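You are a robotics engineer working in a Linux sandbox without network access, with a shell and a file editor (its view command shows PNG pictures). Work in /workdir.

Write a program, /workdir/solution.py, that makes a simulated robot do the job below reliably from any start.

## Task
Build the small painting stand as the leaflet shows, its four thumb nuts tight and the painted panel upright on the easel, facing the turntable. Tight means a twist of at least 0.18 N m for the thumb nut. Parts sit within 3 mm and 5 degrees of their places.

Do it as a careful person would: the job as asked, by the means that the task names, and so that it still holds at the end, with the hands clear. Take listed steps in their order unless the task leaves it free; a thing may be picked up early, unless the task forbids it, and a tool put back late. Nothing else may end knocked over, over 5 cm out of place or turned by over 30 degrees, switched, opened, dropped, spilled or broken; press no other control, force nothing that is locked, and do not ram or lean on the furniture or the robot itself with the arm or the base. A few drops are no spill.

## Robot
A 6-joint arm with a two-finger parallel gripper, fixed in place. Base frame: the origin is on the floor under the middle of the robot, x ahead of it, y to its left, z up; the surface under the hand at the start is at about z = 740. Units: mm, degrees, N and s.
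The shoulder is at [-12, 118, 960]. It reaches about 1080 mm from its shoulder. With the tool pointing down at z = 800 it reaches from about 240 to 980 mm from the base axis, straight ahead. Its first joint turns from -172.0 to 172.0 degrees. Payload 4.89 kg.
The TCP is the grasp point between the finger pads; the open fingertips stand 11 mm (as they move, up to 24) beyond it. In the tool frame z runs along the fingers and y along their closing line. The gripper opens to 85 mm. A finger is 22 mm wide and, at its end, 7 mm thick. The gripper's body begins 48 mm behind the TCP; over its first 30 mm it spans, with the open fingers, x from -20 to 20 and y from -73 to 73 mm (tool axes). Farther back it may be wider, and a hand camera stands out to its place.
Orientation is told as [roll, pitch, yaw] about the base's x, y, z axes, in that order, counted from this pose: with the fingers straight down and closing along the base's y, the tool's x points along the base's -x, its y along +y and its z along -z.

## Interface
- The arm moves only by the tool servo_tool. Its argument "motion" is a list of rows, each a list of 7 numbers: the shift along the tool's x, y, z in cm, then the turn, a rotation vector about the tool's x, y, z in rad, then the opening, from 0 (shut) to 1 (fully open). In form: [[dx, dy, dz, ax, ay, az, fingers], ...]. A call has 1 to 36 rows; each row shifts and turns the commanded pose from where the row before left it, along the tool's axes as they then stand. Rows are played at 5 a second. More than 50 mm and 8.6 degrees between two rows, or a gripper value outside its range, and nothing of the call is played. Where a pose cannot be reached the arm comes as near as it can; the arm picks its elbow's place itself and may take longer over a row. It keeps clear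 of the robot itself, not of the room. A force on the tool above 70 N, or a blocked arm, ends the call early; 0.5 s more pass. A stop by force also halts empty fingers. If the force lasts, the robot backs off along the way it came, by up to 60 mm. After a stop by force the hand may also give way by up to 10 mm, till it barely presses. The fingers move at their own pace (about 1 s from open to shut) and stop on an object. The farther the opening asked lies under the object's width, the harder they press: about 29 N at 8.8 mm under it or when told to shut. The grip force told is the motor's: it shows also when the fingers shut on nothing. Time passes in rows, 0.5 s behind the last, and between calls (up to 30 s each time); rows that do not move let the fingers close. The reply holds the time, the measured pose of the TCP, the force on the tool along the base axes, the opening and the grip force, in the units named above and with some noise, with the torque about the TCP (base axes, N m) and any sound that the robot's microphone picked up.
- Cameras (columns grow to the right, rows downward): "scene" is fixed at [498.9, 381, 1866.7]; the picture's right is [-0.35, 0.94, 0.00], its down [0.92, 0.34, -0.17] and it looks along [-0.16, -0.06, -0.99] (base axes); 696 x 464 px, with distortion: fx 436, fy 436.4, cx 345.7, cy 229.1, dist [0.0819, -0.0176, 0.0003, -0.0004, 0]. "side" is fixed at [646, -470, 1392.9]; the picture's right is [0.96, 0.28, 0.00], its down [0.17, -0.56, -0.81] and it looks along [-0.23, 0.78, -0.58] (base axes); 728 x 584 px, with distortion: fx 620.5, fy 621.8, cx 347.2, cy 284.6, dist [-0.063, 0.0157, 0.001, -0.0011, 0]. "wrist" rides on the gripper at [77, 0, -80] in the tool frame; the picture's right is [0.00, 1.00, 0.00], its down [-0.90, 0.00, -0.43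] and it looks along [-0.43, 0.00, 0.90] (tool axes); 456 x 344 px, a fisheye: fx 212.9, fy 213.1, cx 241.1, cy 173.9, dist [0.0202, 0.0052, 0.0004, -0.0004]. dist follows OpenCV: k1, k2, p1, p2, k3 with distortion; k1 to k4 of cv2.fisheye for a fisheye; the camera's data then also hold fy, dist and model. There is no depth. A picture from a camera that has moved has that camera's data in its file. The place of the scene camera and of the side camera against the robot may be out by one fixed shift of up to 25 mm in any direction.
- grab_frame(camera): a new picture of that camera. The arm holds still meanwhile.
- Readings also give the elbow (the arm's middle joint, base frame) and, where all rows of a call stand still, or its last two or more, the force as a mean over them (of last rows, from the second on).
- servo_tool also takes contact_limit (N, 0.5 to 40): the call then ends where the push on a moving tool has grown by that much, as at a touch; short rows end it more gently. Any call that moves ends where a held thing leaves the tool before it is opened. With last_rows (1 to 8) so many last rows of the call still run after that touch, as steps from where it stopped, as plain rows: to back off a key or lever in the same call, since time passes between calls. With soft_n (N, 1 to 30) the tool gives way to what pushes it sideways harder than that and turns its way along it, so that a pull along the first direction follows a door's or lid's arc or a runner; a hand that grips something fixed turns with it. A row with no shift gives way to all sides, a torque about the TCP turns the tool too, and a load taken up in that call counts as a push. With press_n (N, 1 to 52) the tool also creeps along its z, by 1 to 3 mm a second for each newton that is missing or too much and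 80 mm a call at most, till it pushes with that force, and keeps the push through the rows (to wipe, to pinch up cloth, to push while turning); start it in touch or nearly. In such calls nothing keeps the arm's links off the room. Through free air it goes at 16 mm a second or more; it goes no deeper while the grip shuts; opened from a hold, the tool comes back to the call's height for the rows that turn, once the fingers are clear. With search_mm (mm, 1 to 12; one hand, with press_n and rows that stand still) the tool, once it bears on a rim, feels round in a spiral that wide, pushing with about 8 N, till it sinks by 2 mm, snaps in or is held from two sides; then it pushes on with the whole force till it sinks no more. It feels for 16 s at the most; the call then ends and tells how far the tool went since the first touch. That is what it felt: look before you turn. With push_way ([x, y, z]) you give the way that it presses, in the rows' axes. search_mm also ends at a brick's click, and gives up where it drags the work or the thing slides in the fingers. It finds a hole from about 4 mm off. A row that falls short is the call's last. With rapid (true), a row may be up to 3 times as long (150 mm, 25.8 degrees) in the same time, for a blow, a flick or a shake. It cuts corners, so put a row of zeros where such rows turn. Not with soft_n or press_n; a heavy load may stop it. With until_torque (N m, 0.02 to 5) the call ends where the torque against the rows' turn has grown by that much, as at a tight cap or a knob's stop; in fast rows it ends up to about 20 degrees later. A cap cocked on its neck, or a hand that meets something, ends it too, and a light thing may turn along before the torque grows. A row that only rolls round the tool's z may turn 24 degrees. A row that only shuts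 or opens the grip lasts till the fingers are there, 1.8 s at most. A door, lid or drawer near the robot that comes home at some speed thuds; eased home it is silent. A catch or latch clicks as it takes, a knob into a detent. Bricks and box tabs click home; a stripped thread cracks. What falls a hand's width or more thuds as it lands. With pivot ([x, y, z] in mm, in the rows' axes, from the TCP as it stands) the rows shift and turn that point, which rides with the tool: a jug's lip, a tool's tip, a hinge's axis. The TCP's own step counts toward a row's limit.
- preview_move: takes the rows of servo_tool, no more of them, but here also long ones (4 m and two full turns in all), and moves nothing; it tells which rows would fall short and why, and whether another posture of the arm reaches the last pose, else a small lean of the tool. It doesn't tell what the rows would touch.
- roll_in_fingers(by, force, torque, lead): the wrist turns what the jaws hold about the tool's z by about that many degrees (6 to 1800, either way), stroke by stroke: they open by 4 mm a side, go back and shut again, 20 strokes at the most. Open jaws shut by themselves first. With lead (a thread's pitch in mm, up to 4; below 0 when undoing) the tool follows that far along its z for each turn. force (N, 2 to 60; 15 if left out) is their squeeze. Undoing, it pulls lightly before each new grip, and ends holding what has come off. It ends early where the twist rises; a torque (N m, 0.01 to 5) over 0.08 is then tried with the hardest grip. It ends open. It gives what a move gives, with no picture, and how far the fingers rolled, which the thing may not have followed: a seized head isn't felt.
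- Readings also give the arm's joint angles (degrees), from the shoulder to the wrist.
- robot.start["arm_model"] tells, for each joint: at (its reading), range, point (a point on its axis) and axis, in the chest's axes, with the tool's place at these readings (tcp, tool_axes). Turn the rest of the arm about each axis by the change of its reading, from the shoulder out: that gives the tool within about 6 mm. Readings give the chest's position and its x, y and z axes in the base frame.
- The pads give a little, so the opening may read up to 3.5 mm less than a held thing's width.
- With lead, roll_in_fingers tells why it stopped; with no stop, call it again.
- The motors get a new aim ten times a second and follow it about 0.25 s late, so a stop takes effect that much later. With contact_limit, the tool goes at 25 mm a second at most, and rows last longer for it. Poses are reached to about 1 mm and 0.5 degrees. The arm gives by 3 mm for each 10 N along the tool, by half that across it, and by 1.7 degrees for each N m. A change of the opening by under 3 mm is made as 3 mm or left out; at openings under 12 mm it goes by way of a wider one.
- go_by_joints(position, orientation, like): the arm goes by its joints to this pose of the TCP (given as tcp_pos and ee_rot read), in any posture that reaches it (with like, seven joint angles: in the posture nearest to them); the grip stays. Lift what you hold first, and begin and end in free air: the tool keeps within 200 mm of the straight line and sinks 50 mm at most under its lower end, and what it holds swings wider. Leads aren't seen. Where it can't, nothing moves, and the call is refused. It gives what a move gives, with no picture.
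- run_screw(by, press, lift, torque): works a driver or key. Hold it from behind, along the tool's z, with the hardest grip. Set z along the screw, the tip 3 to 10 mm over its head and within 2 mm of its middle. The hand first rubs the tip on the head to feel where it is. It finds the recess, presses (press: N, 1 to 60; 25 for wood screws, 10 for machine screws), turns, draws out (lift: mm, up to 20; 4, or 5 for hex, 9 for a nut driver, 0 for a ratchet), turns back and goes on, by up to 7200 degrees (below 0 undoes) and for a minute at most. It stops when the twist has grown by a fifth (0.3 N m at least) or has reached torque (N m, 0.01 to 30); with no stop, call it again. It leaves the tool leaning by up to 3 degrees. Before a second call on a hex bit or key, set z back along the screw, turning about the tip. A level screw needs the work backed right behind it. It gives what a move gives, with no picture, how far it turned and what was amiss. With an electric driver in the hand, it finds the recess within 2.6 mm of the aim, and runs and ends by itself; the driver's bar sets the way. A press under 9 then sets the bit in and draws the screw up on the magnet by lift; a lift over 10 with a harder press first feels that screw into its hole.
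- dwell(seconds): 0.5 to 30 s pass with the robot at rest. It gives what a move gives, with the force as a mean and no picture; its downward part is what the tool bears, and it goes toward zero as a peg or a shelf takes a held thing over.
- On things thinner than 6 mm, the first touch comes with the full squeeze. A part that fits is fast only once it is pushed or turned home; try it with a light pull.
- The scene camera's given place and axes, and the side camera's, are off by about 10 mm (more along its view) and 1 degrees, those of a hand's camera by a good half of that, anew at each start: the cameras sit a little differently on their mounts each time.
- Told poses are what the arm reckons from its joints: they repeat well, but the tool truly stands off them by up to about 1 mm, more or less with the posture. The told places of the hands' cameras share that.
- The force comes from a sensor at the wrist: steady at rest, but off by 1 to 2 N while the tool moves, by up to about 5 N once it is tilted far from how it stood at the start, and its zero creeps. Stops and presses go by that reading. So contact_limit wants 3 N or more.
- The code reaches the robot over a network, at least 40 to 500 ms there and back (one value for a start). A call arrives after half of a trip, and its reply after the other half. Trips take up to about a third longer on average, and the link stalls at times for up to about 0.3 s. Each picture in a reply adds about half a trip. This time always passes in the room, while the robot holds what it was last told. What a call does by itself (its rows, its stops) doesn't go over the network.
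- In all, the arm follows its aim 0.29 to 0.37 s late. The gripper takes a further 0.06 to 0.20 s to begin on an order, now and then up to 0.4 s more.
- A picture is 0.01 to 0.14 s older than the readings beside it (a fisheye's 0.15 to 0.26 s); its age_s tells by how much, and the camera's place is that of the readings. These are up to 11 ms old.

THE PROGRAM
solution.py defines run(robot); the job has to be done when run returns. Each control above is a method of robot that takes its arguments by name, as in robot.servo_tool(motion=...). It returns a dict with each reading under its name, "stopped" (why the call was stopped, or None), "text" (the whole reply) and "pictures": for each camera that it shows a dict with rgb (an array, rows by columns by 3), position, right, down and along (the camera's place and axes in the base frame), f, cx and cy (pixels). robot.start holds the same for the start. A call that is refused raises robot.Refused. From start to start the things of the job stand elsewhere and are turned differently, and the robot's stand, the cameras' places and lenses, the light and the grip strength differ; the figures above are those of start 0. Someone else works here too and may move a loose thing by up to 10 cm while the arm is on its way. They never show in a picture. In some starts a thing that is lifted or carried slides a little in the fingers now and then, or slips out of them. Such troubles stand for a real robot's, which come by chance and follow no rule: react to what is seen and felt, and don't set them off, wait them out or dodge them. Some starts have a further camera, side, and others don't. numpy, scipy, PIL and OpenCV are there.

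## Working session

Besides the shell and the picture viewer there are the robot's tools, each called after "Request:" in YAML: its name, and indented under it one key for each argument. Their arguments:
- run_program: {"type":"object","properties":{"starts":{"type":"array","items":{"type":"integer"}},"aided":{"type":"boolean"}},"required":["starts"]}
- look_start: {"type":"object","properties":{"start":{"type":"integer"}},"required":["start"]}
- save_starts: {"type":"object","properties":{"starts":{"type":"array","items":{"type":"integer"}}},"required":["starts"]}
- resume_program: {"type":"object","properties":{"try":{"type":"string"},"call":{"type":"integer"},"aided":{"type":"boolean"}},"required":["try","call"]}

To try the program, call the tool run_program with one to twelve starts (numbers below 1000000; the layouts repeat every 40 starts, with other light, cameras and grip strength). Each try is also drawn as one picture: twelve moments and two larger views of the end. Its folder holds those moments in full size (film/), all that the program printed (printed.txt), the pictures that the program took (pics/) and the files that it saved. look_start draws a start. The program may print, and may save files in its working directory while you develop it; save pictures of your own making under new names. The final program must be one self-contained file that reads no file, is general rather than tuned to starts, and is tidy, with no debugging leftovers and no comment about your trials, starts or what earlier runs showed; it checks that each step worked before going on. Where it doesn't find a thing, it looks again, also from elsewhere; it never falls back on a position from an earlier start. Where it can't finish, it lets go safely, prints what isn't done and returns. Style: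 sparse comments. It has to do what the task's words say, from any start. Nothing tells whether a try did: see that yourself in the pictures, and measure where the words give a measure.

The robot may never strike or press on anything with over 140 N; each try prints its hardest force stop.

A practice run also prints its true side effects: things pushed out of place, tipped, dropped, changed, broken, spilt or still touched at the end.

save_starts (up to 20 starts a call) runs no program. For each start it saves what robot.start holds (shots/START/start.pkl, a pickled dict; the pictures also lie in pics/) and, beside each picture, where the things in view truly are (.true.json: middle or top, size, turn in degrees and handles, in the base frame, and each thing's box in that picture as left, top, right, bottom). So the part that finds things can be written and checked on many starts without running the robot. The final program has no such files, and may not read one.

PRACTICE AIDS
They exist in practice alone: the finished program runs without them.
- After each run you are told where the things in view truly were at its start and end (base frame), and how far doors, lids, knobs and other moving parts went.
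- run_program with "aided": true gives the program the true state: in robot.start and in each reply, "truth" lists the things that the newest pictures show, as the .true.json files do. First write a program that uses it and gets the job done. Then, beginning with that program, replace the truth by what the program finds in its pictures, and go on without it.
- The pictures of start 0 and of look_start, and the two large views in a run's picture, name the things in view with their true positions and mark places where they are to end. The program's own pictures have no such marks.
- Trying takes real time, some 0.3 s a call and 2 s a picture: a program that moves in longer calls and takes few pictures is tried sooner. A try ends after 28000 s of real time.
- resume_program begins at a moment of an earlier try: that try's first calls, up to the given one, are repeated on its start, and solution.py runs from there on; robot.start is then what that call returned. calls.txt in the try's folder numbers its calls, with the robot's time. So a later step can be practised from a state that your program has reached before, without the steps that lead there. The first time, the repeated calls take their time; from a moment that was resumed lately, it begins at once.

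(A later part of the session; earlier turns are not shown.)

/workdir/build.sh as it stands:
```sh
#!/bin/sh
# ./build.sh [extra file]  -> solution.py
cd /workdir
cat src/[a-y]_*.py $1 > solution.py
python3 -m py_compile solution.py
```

```bash
cd /workdir && cat src/k_work.py
```

```text
# ---------------------------------------------------------------- looking, picking and placing

TABLE, TALLEST = 740, 190
TRUST = 0.5
SLIDE = 19  # how far a part may have slid in the fingers unseen
EDGE_ON = ('rib', 'cheek', 'panel')  # held so that the camera sees little but their edge
SWEEPS = ((640, 300, 90), (560, 280, 0), (720, 280, -90))


def cheek_slide(view, T):
    """How far a held cheek has slid down, told by its dark top notch between the fingers."""
    near_edge = 21 if apply(inv(T), view.camera[:3, 3])[1] > 10 else -1
    marks = [(0, near_edge, z) for z in range(110, 119)] + [(0, y, 120) for y in range(6, 15)]
    slides = np.arange(-6, SLIDE + 3, 0.5)
    light = np.log(sample(view.light, view.project(apply(T, marks) - slides[:, None, None] * Z)).sum(-1) + 0.01)
    contrast = light[:, :9].mean(1) - light[:, 9:].mean(1)
    slide = slides[contrast.argmax()]
    return slide if contrast.max() > 1.5 and abs(slide) > 3 else 0


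class Worker:
    def __init__(self, robot):
        self.arm = Arm(robot)
        self.room = Room(TABLE)
        self.held = self.hold = self.held_width = self.origin = None
        self.sweeps = itertools.cycle(SWEEPS)

    def points(self, opening=None):
        if self.held:
            return np.vstack([hand_skin(self.arm.width), apply(self.hold, self.held.shape.P)])
        return hand_skin(opening or self.arm.width)

    def obstacles(self):
        return Obstacles(self.room.solids(self.held), self.room.table)

    def travel(self, goal, opening=None, obstacles=None):
        """Goes to the goal by a clear way; empty fingers arrive with the given opening."""
        arm, opening = self.arm, None if self.held else opening
        arm.renew_aim()
        if opening and opening < arm.width - 2:
            arm.set_fingers(opening)
        wary = obstacles or Obstacles(self.room.solids(self.held) + self.room.sway(self.held), self.room.table)
        path = (arm.route(arm.aim, goal, self.points(), wary)
                or arm.route(arm.aim, goal, self.points(), obstacles or self.obstacles()))
        if not path:
            raise Trouble('there is no clear way')
        if arm.move(*path, step=48, rest=2):
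            raise Trouble('the hand met something on its way')
        if opening and opening > arm.width + 2:
            arm.set_fingers(opening)
        if self.held and arm.width < self.held_width - min(3.0, 0.7 * self.held_width):
            raise Slipped('it slipped out of the fingers')

    def sweep(self, azimuth, radius, height, roll):
        """Pictures of the whole work area, from above all that stands there."""
        views = []
        for offset in sorted(np.linspace(-41, 49, 8), reverse=heading(self.arm.aim[:3, 3]) >= azimuth - 10):
            self.travel(from_polar((radius, azimuth + offset, self.room.table + height, 0, 0, roll)), FULL_OPEN)
            views.append(self.arm.look())
        return views

    def survey(self):
        arm, room = self.arm, self.room
        room.things.clear()
        azimuth, above = heading(arm.pose[:3, 3]), Obstacles([], room.table + TALLEST)
        for offset in (0, -30, 30, -60, 60, None):
            view = arm.look()
            peaks = Chart([view], view.tool[:3, 3], 600, 4.0).peaks('base', UPRIGHT, room.table + 3, 3)
            fits = [Fit('base', T, [view], (15, 15, 15, 1.5, 1.5, 5), (8, 5, 3, 2)) for _, T in peaks]
            fits = [fit for fit in fits if fit.edge * min(1, fit.count / 280) > 0.8]
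            if fits:
                break
            if offset is None:
                raise Trouble('the base plate is not to be seen')
            self.travel(from_polar((640, azimuth + offset, room.table + 420, 0, 8, 0)), obstacles=above)
        base = best(fits).pose
        azimuth = heading(base[:3, 3])
        views = self.sweep(azimuth, *next(self.sweeps))
        for yaw, slant in ((70, 55), (20, 5), (-50, 50), (-110, 10), (-170, 35)):
            T = arm.viewpoint(base[:3, 3], azimuth + yaw, slant, (350 - slant) / np.cos(np.radians(slant)))
            if arm.route(arm.aim, T, self.points(), above):
                self.travel(T, obstacles=above)
                views.append(arm.look())
        take_stock(room, views, base)
        base, close = room.all('base')[0], []
        for _ in range(3):
            close.append(self.look_at('base', base.pose, close, base, distance=160))
        bodies = [(thing.kind, thing.pose) for thing in room.all('base', 'deck')]
        note('fix', arm.mount.fix, base.pose)  #D
        base.pose = levelled(calibrate(arm.mount, bodies, views + close)[0][0])
        note('fix', arm.mount.fix, base.pose)  #D

    def look_at(self, kind, T, earlier, *without, distance=None):
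        """A close picture of the part at T, from another side than the earlier ones."""
        arm, shape, obstacles = self.arm, SHAPES[kind], self.obstacles()
        target, P, options = apply(T, shape.middle), apply(T, shape.P[::len(shape.P) // 24]), []
        for yaw, slant, far in itertools.product(range(0, 360, 30), (14, 28, 42), (1, 1.3, 1.7, 2.2)):
            U = arm.viewpoint(target, yaw, slant, far * (distance or 150 + shape.radius))
            eye = (U @ CAMERA)[:3, 3]
            parallax = min([angle(eye - target, view.camera[:3, 3] - target) for view in earlier], default=50)
            options.append((apart(arm.aim, U)[1] / 100 + 2 * far + 4 * ramp(parallax, 50, 10), U, eye))
        options.sort(key=lambda option: option[0])
        hand = np.vstack([self.points(FULL_OPEN), hand_skin(20)])
        for allowed in (0.15, 0.5, 1):
            for _, U, eye in options:
                if arm.clearance(U, hand, obstacles) < 22:
                    continue
                hidden = np.any([other.hides(apply(inv(V), P), apply(inv(V), eye))
                                 for other, V in self.room.solids(self.held, *without)], axis=0)
                if hidden.mean() <= allowed and arm.route(arm.aim, U, self.points(), obstacles):
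                    self.travel(U, FULL_OPEN)
                    return arm.look()
        raise Trouble('it cannot be seen from anywhere')

    def inspect(self, thing):
        """Looks for the loose part where it is thought to be and round there; true if it is found."""
        views = [self.look_at(thing.kind, thing.pose, [], thing)]
        for _ in range(4):
            views.append(self.look_at(thing.kind, thing.pose, views, thing))
            fit, before = identify(self.room, thing, views), thing.middle
            note('inspect', thing.kind, fit)  #D
            if not fit or fit.score < 0.3:
                break
            thing.pose = painted_first(fit.pose, views, thing.pose) if thing.kind == 'panel' else fit.pose
            moved = np.linalg.norm(thing.middle - before)
            if moved > 30:
                views = [self.look_at(thing.kind, thing.pose, [], thing)]
            elif fit.score > SURE or len(views) > 2 and moved < 1.5 and fit.edge > 0.7 and fit.score > 0.42:
                return True
        return False

    def search(self, kind):
        """Looks over the whole table again and enters the likely places of a part, one by one."""
        room = self.room
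        middle = room.all('base')[0].middle
        for sweep in SWEEPS:
            chart = Chart(self.sweep(heading(middle), *sweep), unit(middle * (1, 1, 0)) * 580, 620, 2.5)
            racked = [max(leaning(room, kind, room.all('rack')[0].pose @ T, chart.views), key=lambda fit: fit.edge)
                      for other, T in RACK_PLACES if other == kind]
            fits = on_deck(room, chart.views) if kind == 'cheek' else []
            fits += find_loose(room, chart, kind, 5 + len(room.all(kind)))
            tried = []
            for fit in [fit for fit in racked if fit.edge > 0.6] + [fit for fit in fits if fit.score > 0.35]:
                p = apply(fit.pose, SHAPES[kind].middle)
                if len(tried) < 4 and all(np.linalg.norm(p - q) > 35 for q in tried) and not intrudes(room, fit):
                    tried.append(p)
                    note('candidate', kind, fit)  #D
                    yield room.add(kind, fit.pose)

    def find(self, kind):
        """A loose part of the kind, seen from close by; the one with the most room above it comes first."""
        def awkward(thing):
            return thing.tries, -Obstacles(self.room.solids(thing)).gap(thing.middle[None] + (0, 0, 90), 90)

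        known = sorted((thing for thing in self.room.all(kind) if not thing.seat), key=awkward)
        for thing in itertools.chain(known, self.search(kind)):
            if np.hypot(*thing.middle[:2]) < 1080 and self.inspect(thing):
                return thing
            self.room.things.remove(thing)
        raise Lost('it is not to be found')

    def pick(self, thing, plan):
        arm, grip, T = self.arm, plan.grip, plan.pick @ plan.grip.pose
        hook = plan.source.flat is not None
        lying = plan.source.flat if hook else plan.pick
        thing.failed_grips.append(T)
        self.travel(backed(hooked(T, plan.source)), plan.pick_opening)
        fit = Fit(thing.kind, lying, [arm.look()], (1, 1, 0.3, 0.1, 0.1, 0.01 if thing.shape.round else 0.5),
                  others=self.room.solids(thing))
        note('pick', fit, plan.cost, grip.pose, T, hook, plan.place)  #D
        if fit.count > 20 and fit.score < 0.45 and (thing.kind not in FAINT or fit.edge < 0.4):
            raise Trouble('it is no longer where it was')
        start, T = between(lying, fit.pose, TRUST) @ inv(lying) @ [hooked(T, plan.source), T]
        if (arm.move(backed(start, 30), contact_limit=10) or arm.move(backed(start, 6), contact_limit=8)
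                or arm.move(start, step=2, contact_limit=8, rest=1)):
            note('touch', to_twist(inv(start) @ arm.pose), arm.force)  #D
            if apart(arm.pose, start)[0] > 3:
                arm.move(backed(start), rest=2)
                raise Trouble('the fingers met something')
        arm.set_fingers(0)
        note('pinch', arm.width, arm.squeeze, arm.force, arm.torque) if hook else 0  #D
        if hook:
            arm.move(T, step=8, rest=2)
        arm.play([arm.row()] * 2)
        note('grip', arm.width, arm.squeeze, arm.force, to_twist(inv(T) @ arm.pose))  #D
        if not -3.8 < arm.width - grip.width < 1.5:
            arm.set_fingers(max(plan.pick_opening, arm.width + 6))
            arm.move(backed(T), rest=2)
            raise Trouble('the grip missed it')
        thing.failed_grips.pop()
        error = to_twist(inv(arm.pose) @ T) * (1, 0, 1, 0, 1, 0)
        self.held, self.hold, self.held_width = thing, from_twist(error) @ inv(grip.pose), arm.width
        sunk = self.room.floor(thing.middle, thing) - apply(fit.pose, thing.shape.P)[:, 2].min()
        self.origin = (plan.pick if hook else fit.pose), sunk * (sunk > 3), plan.pick_opening
        arm.move(shifted(T, 15 * upward(plan.pick)), step=8)
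        arm.move(shifted(T, 35 * upward(plan.pick)))

    def drag(self, thing, planner):
        """Slides a part that cannot be gripped where it is to where it can."""
        arm, found = self.arm, plan_drag(self.arm, self.room, thing, planner)
        if not found:
            raise Trouble(f'there is no room to grip the {thing.kind}')
        T, shift = found
        note('drag', T, shift)  #D
        arm.set_fingers(0)
        self.travel(shifted(T, 40 * Z))
        arm.move(shifted(T, 10 * Z), contact_limit=5) or arm.move(shifted(T, -25 * Z), step=1.5, contact_limit=4)
        note('touch', arm.pose, arm.force)  #D
        start, down = arm.pose, [float(v) for v in -arm.pose[2, :3]]
        arm.play([arm.row()] * 3, press_n=6, push_way=down)
        count = int(np.linalg.norm(shift) / 6)
        rows = [arm.row(np.r_[shift @ arm.pose[:3, :3] / count, 0, 0, 0])] * count + [arm.row()]
        arm.play(rows, press_n=6, push_way=down, contact_limit=20)
        thing.pose = shifted(thing.pose, (arm.pose - start)[:3, 3] * (1, 1, 0))
        note('dragged', arm.pose, arm.force, said(arm.reply))  #D
        arm.move(shifted(arm.aim, 40 * Z), rest=2)

    def measure_hold(self, view):
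        """Finds how the part really sits in the fingers; it may have slid there."""
        kind, pads, T = self.held.kind, view.tool @ pose((0, 0, 16)), view.tool @ self.hold
        if kind == 'cheek' and T[2, 2] > 0.9 and view.tool[2, 2] < -0.9:
            self.hold = inv(view.tool) @ shifted(T, -cheek_slide(view, T) * Z)
            note('slide', cheek_slide(view, T))  #D
        if kind in EDGE_ON:
            return

        def fitted(slide, sigma, reaches):
            return Fit(kind, shifted(T, -slide * Z), [view], sigma, reaches, about=pads)

        fit = fitted(0, (1, 0.7, 0.03, 0.1, 0.2, 0.3), (6, 4, 3, 2, 1.5))
        slid = max((fitted(slide, (1.5, 0.7, 1.5, 0.3, 0.3 if self.held.shape.round else 2, 0.4), (5, 3, 2, 1.5))
                    for slide in (0, 4, 8)), key=lambda fit: fit.edge)
        note('hold', fit, slid, to_twist(inv(T) @ slid.pose))  #D
        if slid.edge > fit.edge + 0.15 or slid.edge > max(0.7, fit.edge) and max(apart(fit.pose, slid.pose)) > 2.5:
            self.hold = inv(view.tool) @ slid.pose
        elif fit.edge > 0.5:
            self.hold = between(self.hold, inv(view.tool) @ fit.pose, 1 if max(abs(fit.change)) > 1.5 else TRUST)

    def in_slot(self, up):
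        """Whether the held plate, let down as far as it goes, meets a wall on both sides."""
        arm = self.arm
        start = shifted(arm.pose, 0.6 * up)
        walls = 0
        for side in (1, -1):
            arm.move(start, rest=1)
            walls += bool(arm.move(start @ pose((0, 2.5 * side, 0)), step=0.6, contact_limit=3.5, rest=1))
            note('probe', walls, to_twist(inv(start) @ arm.pose), arm.force)  #D
        arm.move(start, rest=1)
        return walls == 2

    def lower(self, place, depth, search):
        """Lets the held part down into its place, feeling for the opening where it meets a rim; true if it is in."""
        arm, up = self.arm, upward(place)
        T = place @ inv(self.hold)

        def short():
            return (arm.pose[:3, 3] - T[:3, 3]) @ up

        def push(rows, newtons, **options):
            way = [float(v) for v in -up @ arm.pose[:3, :3]]
            arm.play([arm.row()] * rows, press_n=newtons, push_way=way, **options)
            note('push', options, said(arm.reply), short(), to_twist(inv(place) @ arm.pose @ self.hold), arm.force)  #D

        stopped = arm.move(shifted(T, (depth + 4) * up), contact_limit=8, rest=2)
        note('entry', bool(stopped), short(), to_twist(inv(place) @ arm.pose @ self.hold), arm.force)  #D
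        if stopped and short() > depth + SLIDE - 3:
            return False
        if not stopped:
            stopped = arm.move(shifted(T, -8 * up), step=1.5, contact_limit=6)
        note('down', bool(stopped), short(), to_twist(inv(place) @ arm.pose @ self.hold), arm.force, arm.torque)  #D
        if not depth or short() < 1.8:
            return True
        inside = max(2, depth - 3)
        push(6, 12 if short() < inside else 8)
        if short() < inside or self.held.kind in ('rib', 'panel') and short() < SLIDE and self.in_slot(up):
            return True
        for _ in range(2):
            before = short()
            push(10, 12, search_mm=search)
            if short() < max(inside, before - depth + 1.5):
                return True
        return False

    def release(self, opening):
        arm, thing = self.arm, self.held
        thing.pose, self.held = arm.pose @ self.hold, None
        arm.set_fingers(opening)
        arm.move(backed(arm.aim), rest=2)

    def hover(self, place, depth):
        """Carries the held part to just above its place and takes a picture there."""
        self.travel(shifted(place, (depth + SLIDE) * upward(place)) @ inv(self.hold))
        view = self.arm.look()
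        self.measure_hold(view)
        return view

    def set_down(self, place, depth, opening):
        self.hover(place, depth)
        if not self.lower(place, depth, 3):
            self.arm.move(shifted(self.arm.aim, (depth + SLIDE) * upward(place)), rest=2)
            raise Trouble('it cannot be set down')
        self.release(opening)

    def recover(self, trouble):
        """Leaves the hand empty and in free air."""
        arm = self.arm
        if self.held and not isinstance(trouble, Slipped):
            try:
                return self.set_down(*self.origin)
            except Slipped:
                pass
            except Trouble:
                drop = apply(arm.aim, self.points())[:, 2].min() - self.room.table
                with contextlib.suppress(Trouble):
                    arm.move(shifted(arm.aim, -drop * Z), contact_limit=5)
        thing, self.held = self.held, None
        if thing:
            thing.pose, thing.tries = arm.pose @ self.hold, thing.tries - 1
            thing.pose = resting(thing.kind, thing.pose[:3, :3], *thing.middle[:2], self.room.floor(thing.middle, thing))
        if arm.opening < arm.width + 2:
            arm.set_fingers(arm.width + 12)
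        arm.move(shifted(arm.aim, 50 * Z), contact_limit=15, rest=2)
        if thing:
            self.inspect(thing)
```

```bash
cd /workdir && cat src/m_job.py
```

```text
# ---------------------------------------------------------------- the job

PITCH, NUT_GRIP, NUT_OPENING = 1.0, 28.4, 36
SNUG, JAMMED, TIGHT = 0.07, 0.15, (0.26, 0.22, 0.195)
PLANAR = np.array([1, 1, 0, 0, 0, 1])


class Builder(Worker):
    tight = False

    def seat(self, step):
        return self.room.all(step.support)[0].pose @ step.seat

    def built(self):
        return [thing for thing in self.room.things if thing.seat or thing.kind == 'base']

    def shift_stand(self, change):
        for thing in self.built():
            thing.pose = rigid(change @ thing.pose)

    def follow_stand(self, views, wide=False):
        """Refits the stand's top plate and moves all that is built along with it; false if it is not there."""
        room, built = self.room, self.built()
        plate = next((deck for deck in room.all('deck') if deck.seat), room.all('base')[0])
        around = room.solids(self.held, *built)
        if self.held:
            around += [(self.held.shape, view.tool @ self.hold) for view in views]
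        guesses = [plate.pose]
        if wide:
            chart = Chart(views, plate.middle, 300, 3.0)
            guesses += [T if T[:3, 0] @ plate.pose[:3, 0] > 0 else T @ HALF_TURN
                        for _, T in chart.peaks(plate.kind, UPRIGHT, plate.pose[2, 3] - 8, 2)]

        def fitted(T):
            on_it = [(shape, T @ inv(plate.pose) @ U) for shape, U in room.solids(plate, *set(room.things) - set(built))]
            return Fit(plate.kind, T, views, (2 + 6 * wide, 2 + 6 * wide, 0.5, 0.02, 0.02, 1 + 4 * wide),
                       (9, 7, 5, 3, 2, 1.5) if wide else (2.5, 1.5, 1.5), around + on_it)

        fit = max(map(fitted, guesses), key=lambda fit: fit.edge)
        note('stand', plate.kind, fit)  #D
        if fit.count < 60:
            return not wide
        change = to_twist(inv(plate.pose) @ fit.pose) * PLANAR
        shift = np.linalg.norm(change[:2])
        if fit.edge < 0.45 + 0.1 * wide or shift > 1.5 and not wide:
            return False
        self.shift_stand(plate.pose @ from_twist(change * (1 if wide or shift > 0.8 else TRUST)) @ inv(plate.pose))
        return True

    def find_stand(self):
        base, views = self.room.all('base')[0], []
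        for _ in range(3):
            views.append(self.look_at('base', shifted(base.pose, 30 * Z), views, base, *self.room.all('deck')))
            if len(views) > 1 and self.follow_stand(views, wide=True):
                return
        raise Trouble('the stand is not to be seen')

    def insert(self, step, plan):
        on_stand = inv(self.seat(step)) @ plan.place
        for just_found, search in enumerate((3, 4, 4, 6)):
            if just_found:
                self.find_stand()
            if self.follow_stand([self.hover(self.seat(step) @ on_stand, step.depth)]) or just_found:
                if self.lower(self.seat(step) @ on_stand, step.depth, search):
                    return self.release(plan.place_opening)
                self.arm.move(shifted(self.arm.aim, (step.depth + SLIDE) * upward(plan.place)), step=10, rest=2)
        raise Trouble('it does not go in')

    def sits(self, thing, step, views):
        """Whether the views show the part in its place; it is entered there if they do."""
        T, faint = self.seat(step), step.kind in FAINT
        fit = Fit(step.kind, T, views, (3, 3, 1, 1, 1, 0.01 if thing.shape.round else 1),
                  (3, 2, 1.5) if faint else (5, 3, 2, 1.5), self.room.solids(thing))
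        note('check', step.kind, fit, inv(T) @ thing.pose)  #D
        aside, height, tilt = np.linalg.norm(fit.change[:2]), abs(fit.change[2]), np.linalg.norm(fit.change[3:5])
        if fit.count < 25:
            return thing.seat is step and len(views) > 2
        if (fit.edge < (0.45 if faint else 0.6) or aside > (7 if step.kind == 'deck' else 2.8)
                or height > 2.8 + faint or tilt > 3):
            return False
        error = to_twist(inv(T) @ fit.pose) * PLANAR * (step.kind in ('deck', 'ring'))
        thing.pose, thing.seat = T @ from_twist(np.clip(error, -0.6, 0.6)), step
        if step.kind == 'deck':
            self.shift_stand(T @ from_twist(error) @ inv(thing.pose))
        return True

    def confirm(self, thing, step):
        """Looks whether the part sits in its place, from further sides if need be."""
        views = [self.arm.look()]
        if step.kind != 'deck' and not self.follow_stand(views):
            self.find_stand()
        while not self.sits(thing, step, views):
            if len(views) == 3:
                raise Trouble('it does not sit in its place')
            views.append(self.look_at(step.kind, self.seat(step), views, thing))

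    def set_aside(self, thing, planner, plan):
        """Sets a part down elsewhere, or drags it if there is no plan for that."""
        if plan:
            self.pick(thing, plan)
            self.set_down(plan.place, plan.seat.depth, plan.place_opening)
        else:
            self.drag(thing, planner)
        if not self.inspect(thing):
            raise Trouble(f'the {thing.kind} is not where it was put')

    def clear_way(self, step):
        """Sets aside the loose parts that would be hit or covered in this step."""
        place = Obstacles([(SHAPES[step.kind], self.seat(step))])

        def in_the_way(thing):
            P = apply(thing.pose, thing.shape.P)
            return not thing.seat and min(place.gap(P + rise * Z, 9) for rise in range(0, 50, 8)) < 8

        for thing in self.room.all(*STOCK.keys() - {step.kind}):
            if in_the_way(thing) and self.inspect(thing):
                planner = functools.partial(plan_aside, self.arm, self.room, thing)
                for _ in range(3):
                    if in_the_way(thing):
                        note('aside', thing.kind)  #D
                        self.set_aside(thing, planner, planner())

    def fit_part(self, step):
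        self.clear_way(step)
        thing = self.find(step.kind)
        thing.tries += 1
        if any(max(apart(T, self.seat(step))) < 3 + 5 * thing.shape.round for T in twins(step.kind, thing.pose)):
            try:
                return self.confirm(thing, step)
            except Trouble:
                pass
        for _ in range(5):
            seat = Seat(self.seat(step), step.depth)
            planner = functools.partial(plan_move, self.arm, self.room, thing, seat)
            plan = planner()
            if plan and plan.seat is seat:
                self.pick(thing, plan)
                self.insert(step, plan)
                return self.confirm(thing, step)
            self.set_aside(thing, planner, plan)
        raise Trouble('no grip suits it')

    def reach_nut(self, nut):
        """Puts the open fingers round a nut on its stud; returns the angle that they are free to turn."""
        arm, skin = self.arm, hand_skin(NUT_OPENING)
        T = tool_pose(apply(nut.pose, (0, 0, NUT_GRIP)), heading(nut.pose[:3, 3]))
        last_joint = arm.linkage.solve(T)[0][5]
        around = Obstacles(self.room.solids(*self.room.all('base', 'deck', 'ring', 'nut', 'rib')))
        poses = [T @ pose(R=turn(Z, q - last_joint)) for q in range(-160, 161, 5)]
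        gaps = [arm.clearance(U, skin, around) for U in poses]
        strokes = [(least, [k for k, _ in run]) for least in (3, 5, 8, 14)
                   for clear, run in itertools.groupby(enumerate(gaps), lambda gap: gap[1] > least) if clear]
        _, stroke = max(strokes, key=lambda s: np.sqrt(s[0]) * (len(s[1]) - 1), default=(0, []))
        if len(stroke) < 4:
            raise Trouble('there is no room to turn it')
        self.travel(backed(poses[stroke[0]], 35), NUT_OPENING)
        if arm.move(poses[stroke[0]], contact_limit=8, rest=1):
            raise Trouble('the fingers met something')
        return 5 * (len(stroke) - 1)

    def gap_under(self, nut):
        return nut.pose[2, 3] - self.seat(nut.seat)[2, 3] + THREAD

    def turn_nut(self, nut, degrees, torque, step):
        """Turns a nut stroke by stroke; returns how far it went and whether it took the torque."""
        arm, stroke = self.arm, min(self.reach_nut(nut), 35 * step)
        start, top, total, firm = arm.aim, nut.pose[2, 3], 0, False
        while total < degrees - 10 and not firm:
            if total:
                arm.play(arm.rolling(-stroke))
                arm.move(shifted(start, (nut.pose[2, 3] - top) * Z), rest=1)
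            arm.set_fingers(0)
            if abs(arm.width - 25) > 3:
                raise Trouble('the fingers missed a nut')
            before = arm.reply['joint angles'][6]
            rows = arm.rolling(min(stroke, degrees - total), step) + [arm.row()]
            firm = 'torque' in (arm.play(rows, until_torque=torque) or '')
            turned = arm.reply['joint angles'][6] - before
            note('turn', turned, arm.force, arm.torque * 10, arm.width) if firm or step < 20 else 0  #D
            if not firm and turned < min(stroke, degrees - total) - 10:
                raise Trouble('the hand could not turn')
            total += turned
            nut.pose = shifted(nut.pose, -Z * min(PITCH * turned / 360, self.gap_under(nut) + 0.5))
            arm.set_fingers(NUT_OPENING)
        arm.aim, arm.aim_known = arm.pose, False
        arm.move(backed(arm.aim, 35), rest=1)
        note('turned', torque, total, firm, self.gap_under(nut))  #D
        return total, firm

    def run_down(self, nut):
        degrees = (self.gap_under(nut) - 0.4) / PITCH * 360
        if degrees > 20 and self.turn_nut(nut, degrees, JAMMED, 23)[1] and self.gap_under(nut) > 1.5:
            raise Trouble('a nut jams on its thread')

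    def make_snug(self, nut):
        if not self.turn_nut(nut, 720, SNUG, 8)[1]:
            raise Trouble('a nut does not come down')

    def draw_up(self, nut):
        """Turns a snug nut until it takes the torque, or a smaller one where the fingers slip; returns the turn."""
        total = 0
        for torque in TIGHT:
            turned, firm = self.turn_nut(nut, 150, torque, 2)
            total += turned
            if firm:
                return total
        raise Trouble('a nut does not take the torque')

    def tighten(self):
        """Runs all four nuts down and then draws them up crosswise: one alone would lever the deck up."""
        nuts = [nut for k in (4, 7, 5, 6) for nut in self.room.all('nut') if nut.seat is STEPS[k]]
        for job in (self.run_down, self.make_snug):
            for nut in nuts:
                self.attempt(job, nut)
        for done in range(1, 6):
            turned = max([self.attempt(self.draw_up, nut) for nut in nuts])
            if done > 1 and turned < (8 if done == 2 else 35):
                break
        self.tight = True

    def survey_stand(self):
        deck, views = self.room.all('deck')[0], []
        for _ in range(3):
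            views.append(self.look_at('deck', deck.pose, views, *self.built(), distance=280))
        if not self.follow_stand(views):
            self.find_stand()
        return views

    def review(self):
        """Looks once more at the parts that aren't bolted down, and puts back what has left its place."""
        views = self.attempt(self.survey_stand)
        for step in STEPS[BOLTED:]:
            thing = next(thing for thing in self.room.things if thing.seat is step)
            try:
                if not self.sits(thing, step, views):
                    self.confirm(thing, step)
            except Trouble:
                thing.seat = None
                self.attempt(self.fit_part, step)

    def attempt(self, job, *arguments):
        for tries_left in reversed(range(5)):
            try:
                return job(*arguments)
            except Trouble as trouble:
                note('TROUBLE', repr(trouble))  #D
                with contextlib.suppress(Trouble):
                    self.recover(trouble)
                if isinstance(trouble, Lost) or not tries_left:
                    raise

    def build(self):
        self.attempt(self.survey)
        for step in STEPS:
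            if step is STEPS[BOLTED]:
                save(self, 'tighten')  #D
                self.tighten()
            save(self, step.kind)  #D
            self.attempt(self.fit_part, step)
        save(self, 'review')  #D
        self.review()
        save(self, 'end')  #D

    def undone(self):
        missing = collections.Counter(step.kind for step in STEPS
                                      if not any(thing.seat is step for thing in self.room.things))
        return [f'fitting {count} x {kind}' for kind, count in missing.items()] + ['tightening the nuts'] * (not self.tight)

    def park(self):
        self.travel(from_polar((560, heading(self.arm.pose[:3, 3]), self.room.table + 340, 0, 0, 0)), FULL_OPEN)


def run(robot):
    robot = Spy(robot)  #D
    builder = Builder(robot)
    try:
        builder.build()
        print('The painting stand is built.')
    except Trouble as trouble:
        print(f'Stopped, as {trouble}. Not done: {", ".join(builder.undone() or ["the last check"])}.')
    with contextlib.suppress(Trouble):
        builder.park()
```

```bash
cd /workdir && ./build.sh && tail -15 solution.py && wc -l solution.py
```

```text
    def park(self):
        self.travel(from_polar((560, heading(self.arm.pose[:3, 3]), self.room.table + 340, 0, 0, 0)), FULL_OPEN)


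def run(robot):
    robot = Spy(robot)  #D
    builder = Builder(robot)
    try:
        builder.build()
        print('The painting stand is built.')
    except Trouble as trouble:
        print(f'Stopped, as {trouble}. Not done: {", ".join(builder.undone() or ["the last check"])}.')
    with contextlib.suppress(Trouble):
        builder.park()
2200 solution.py
```

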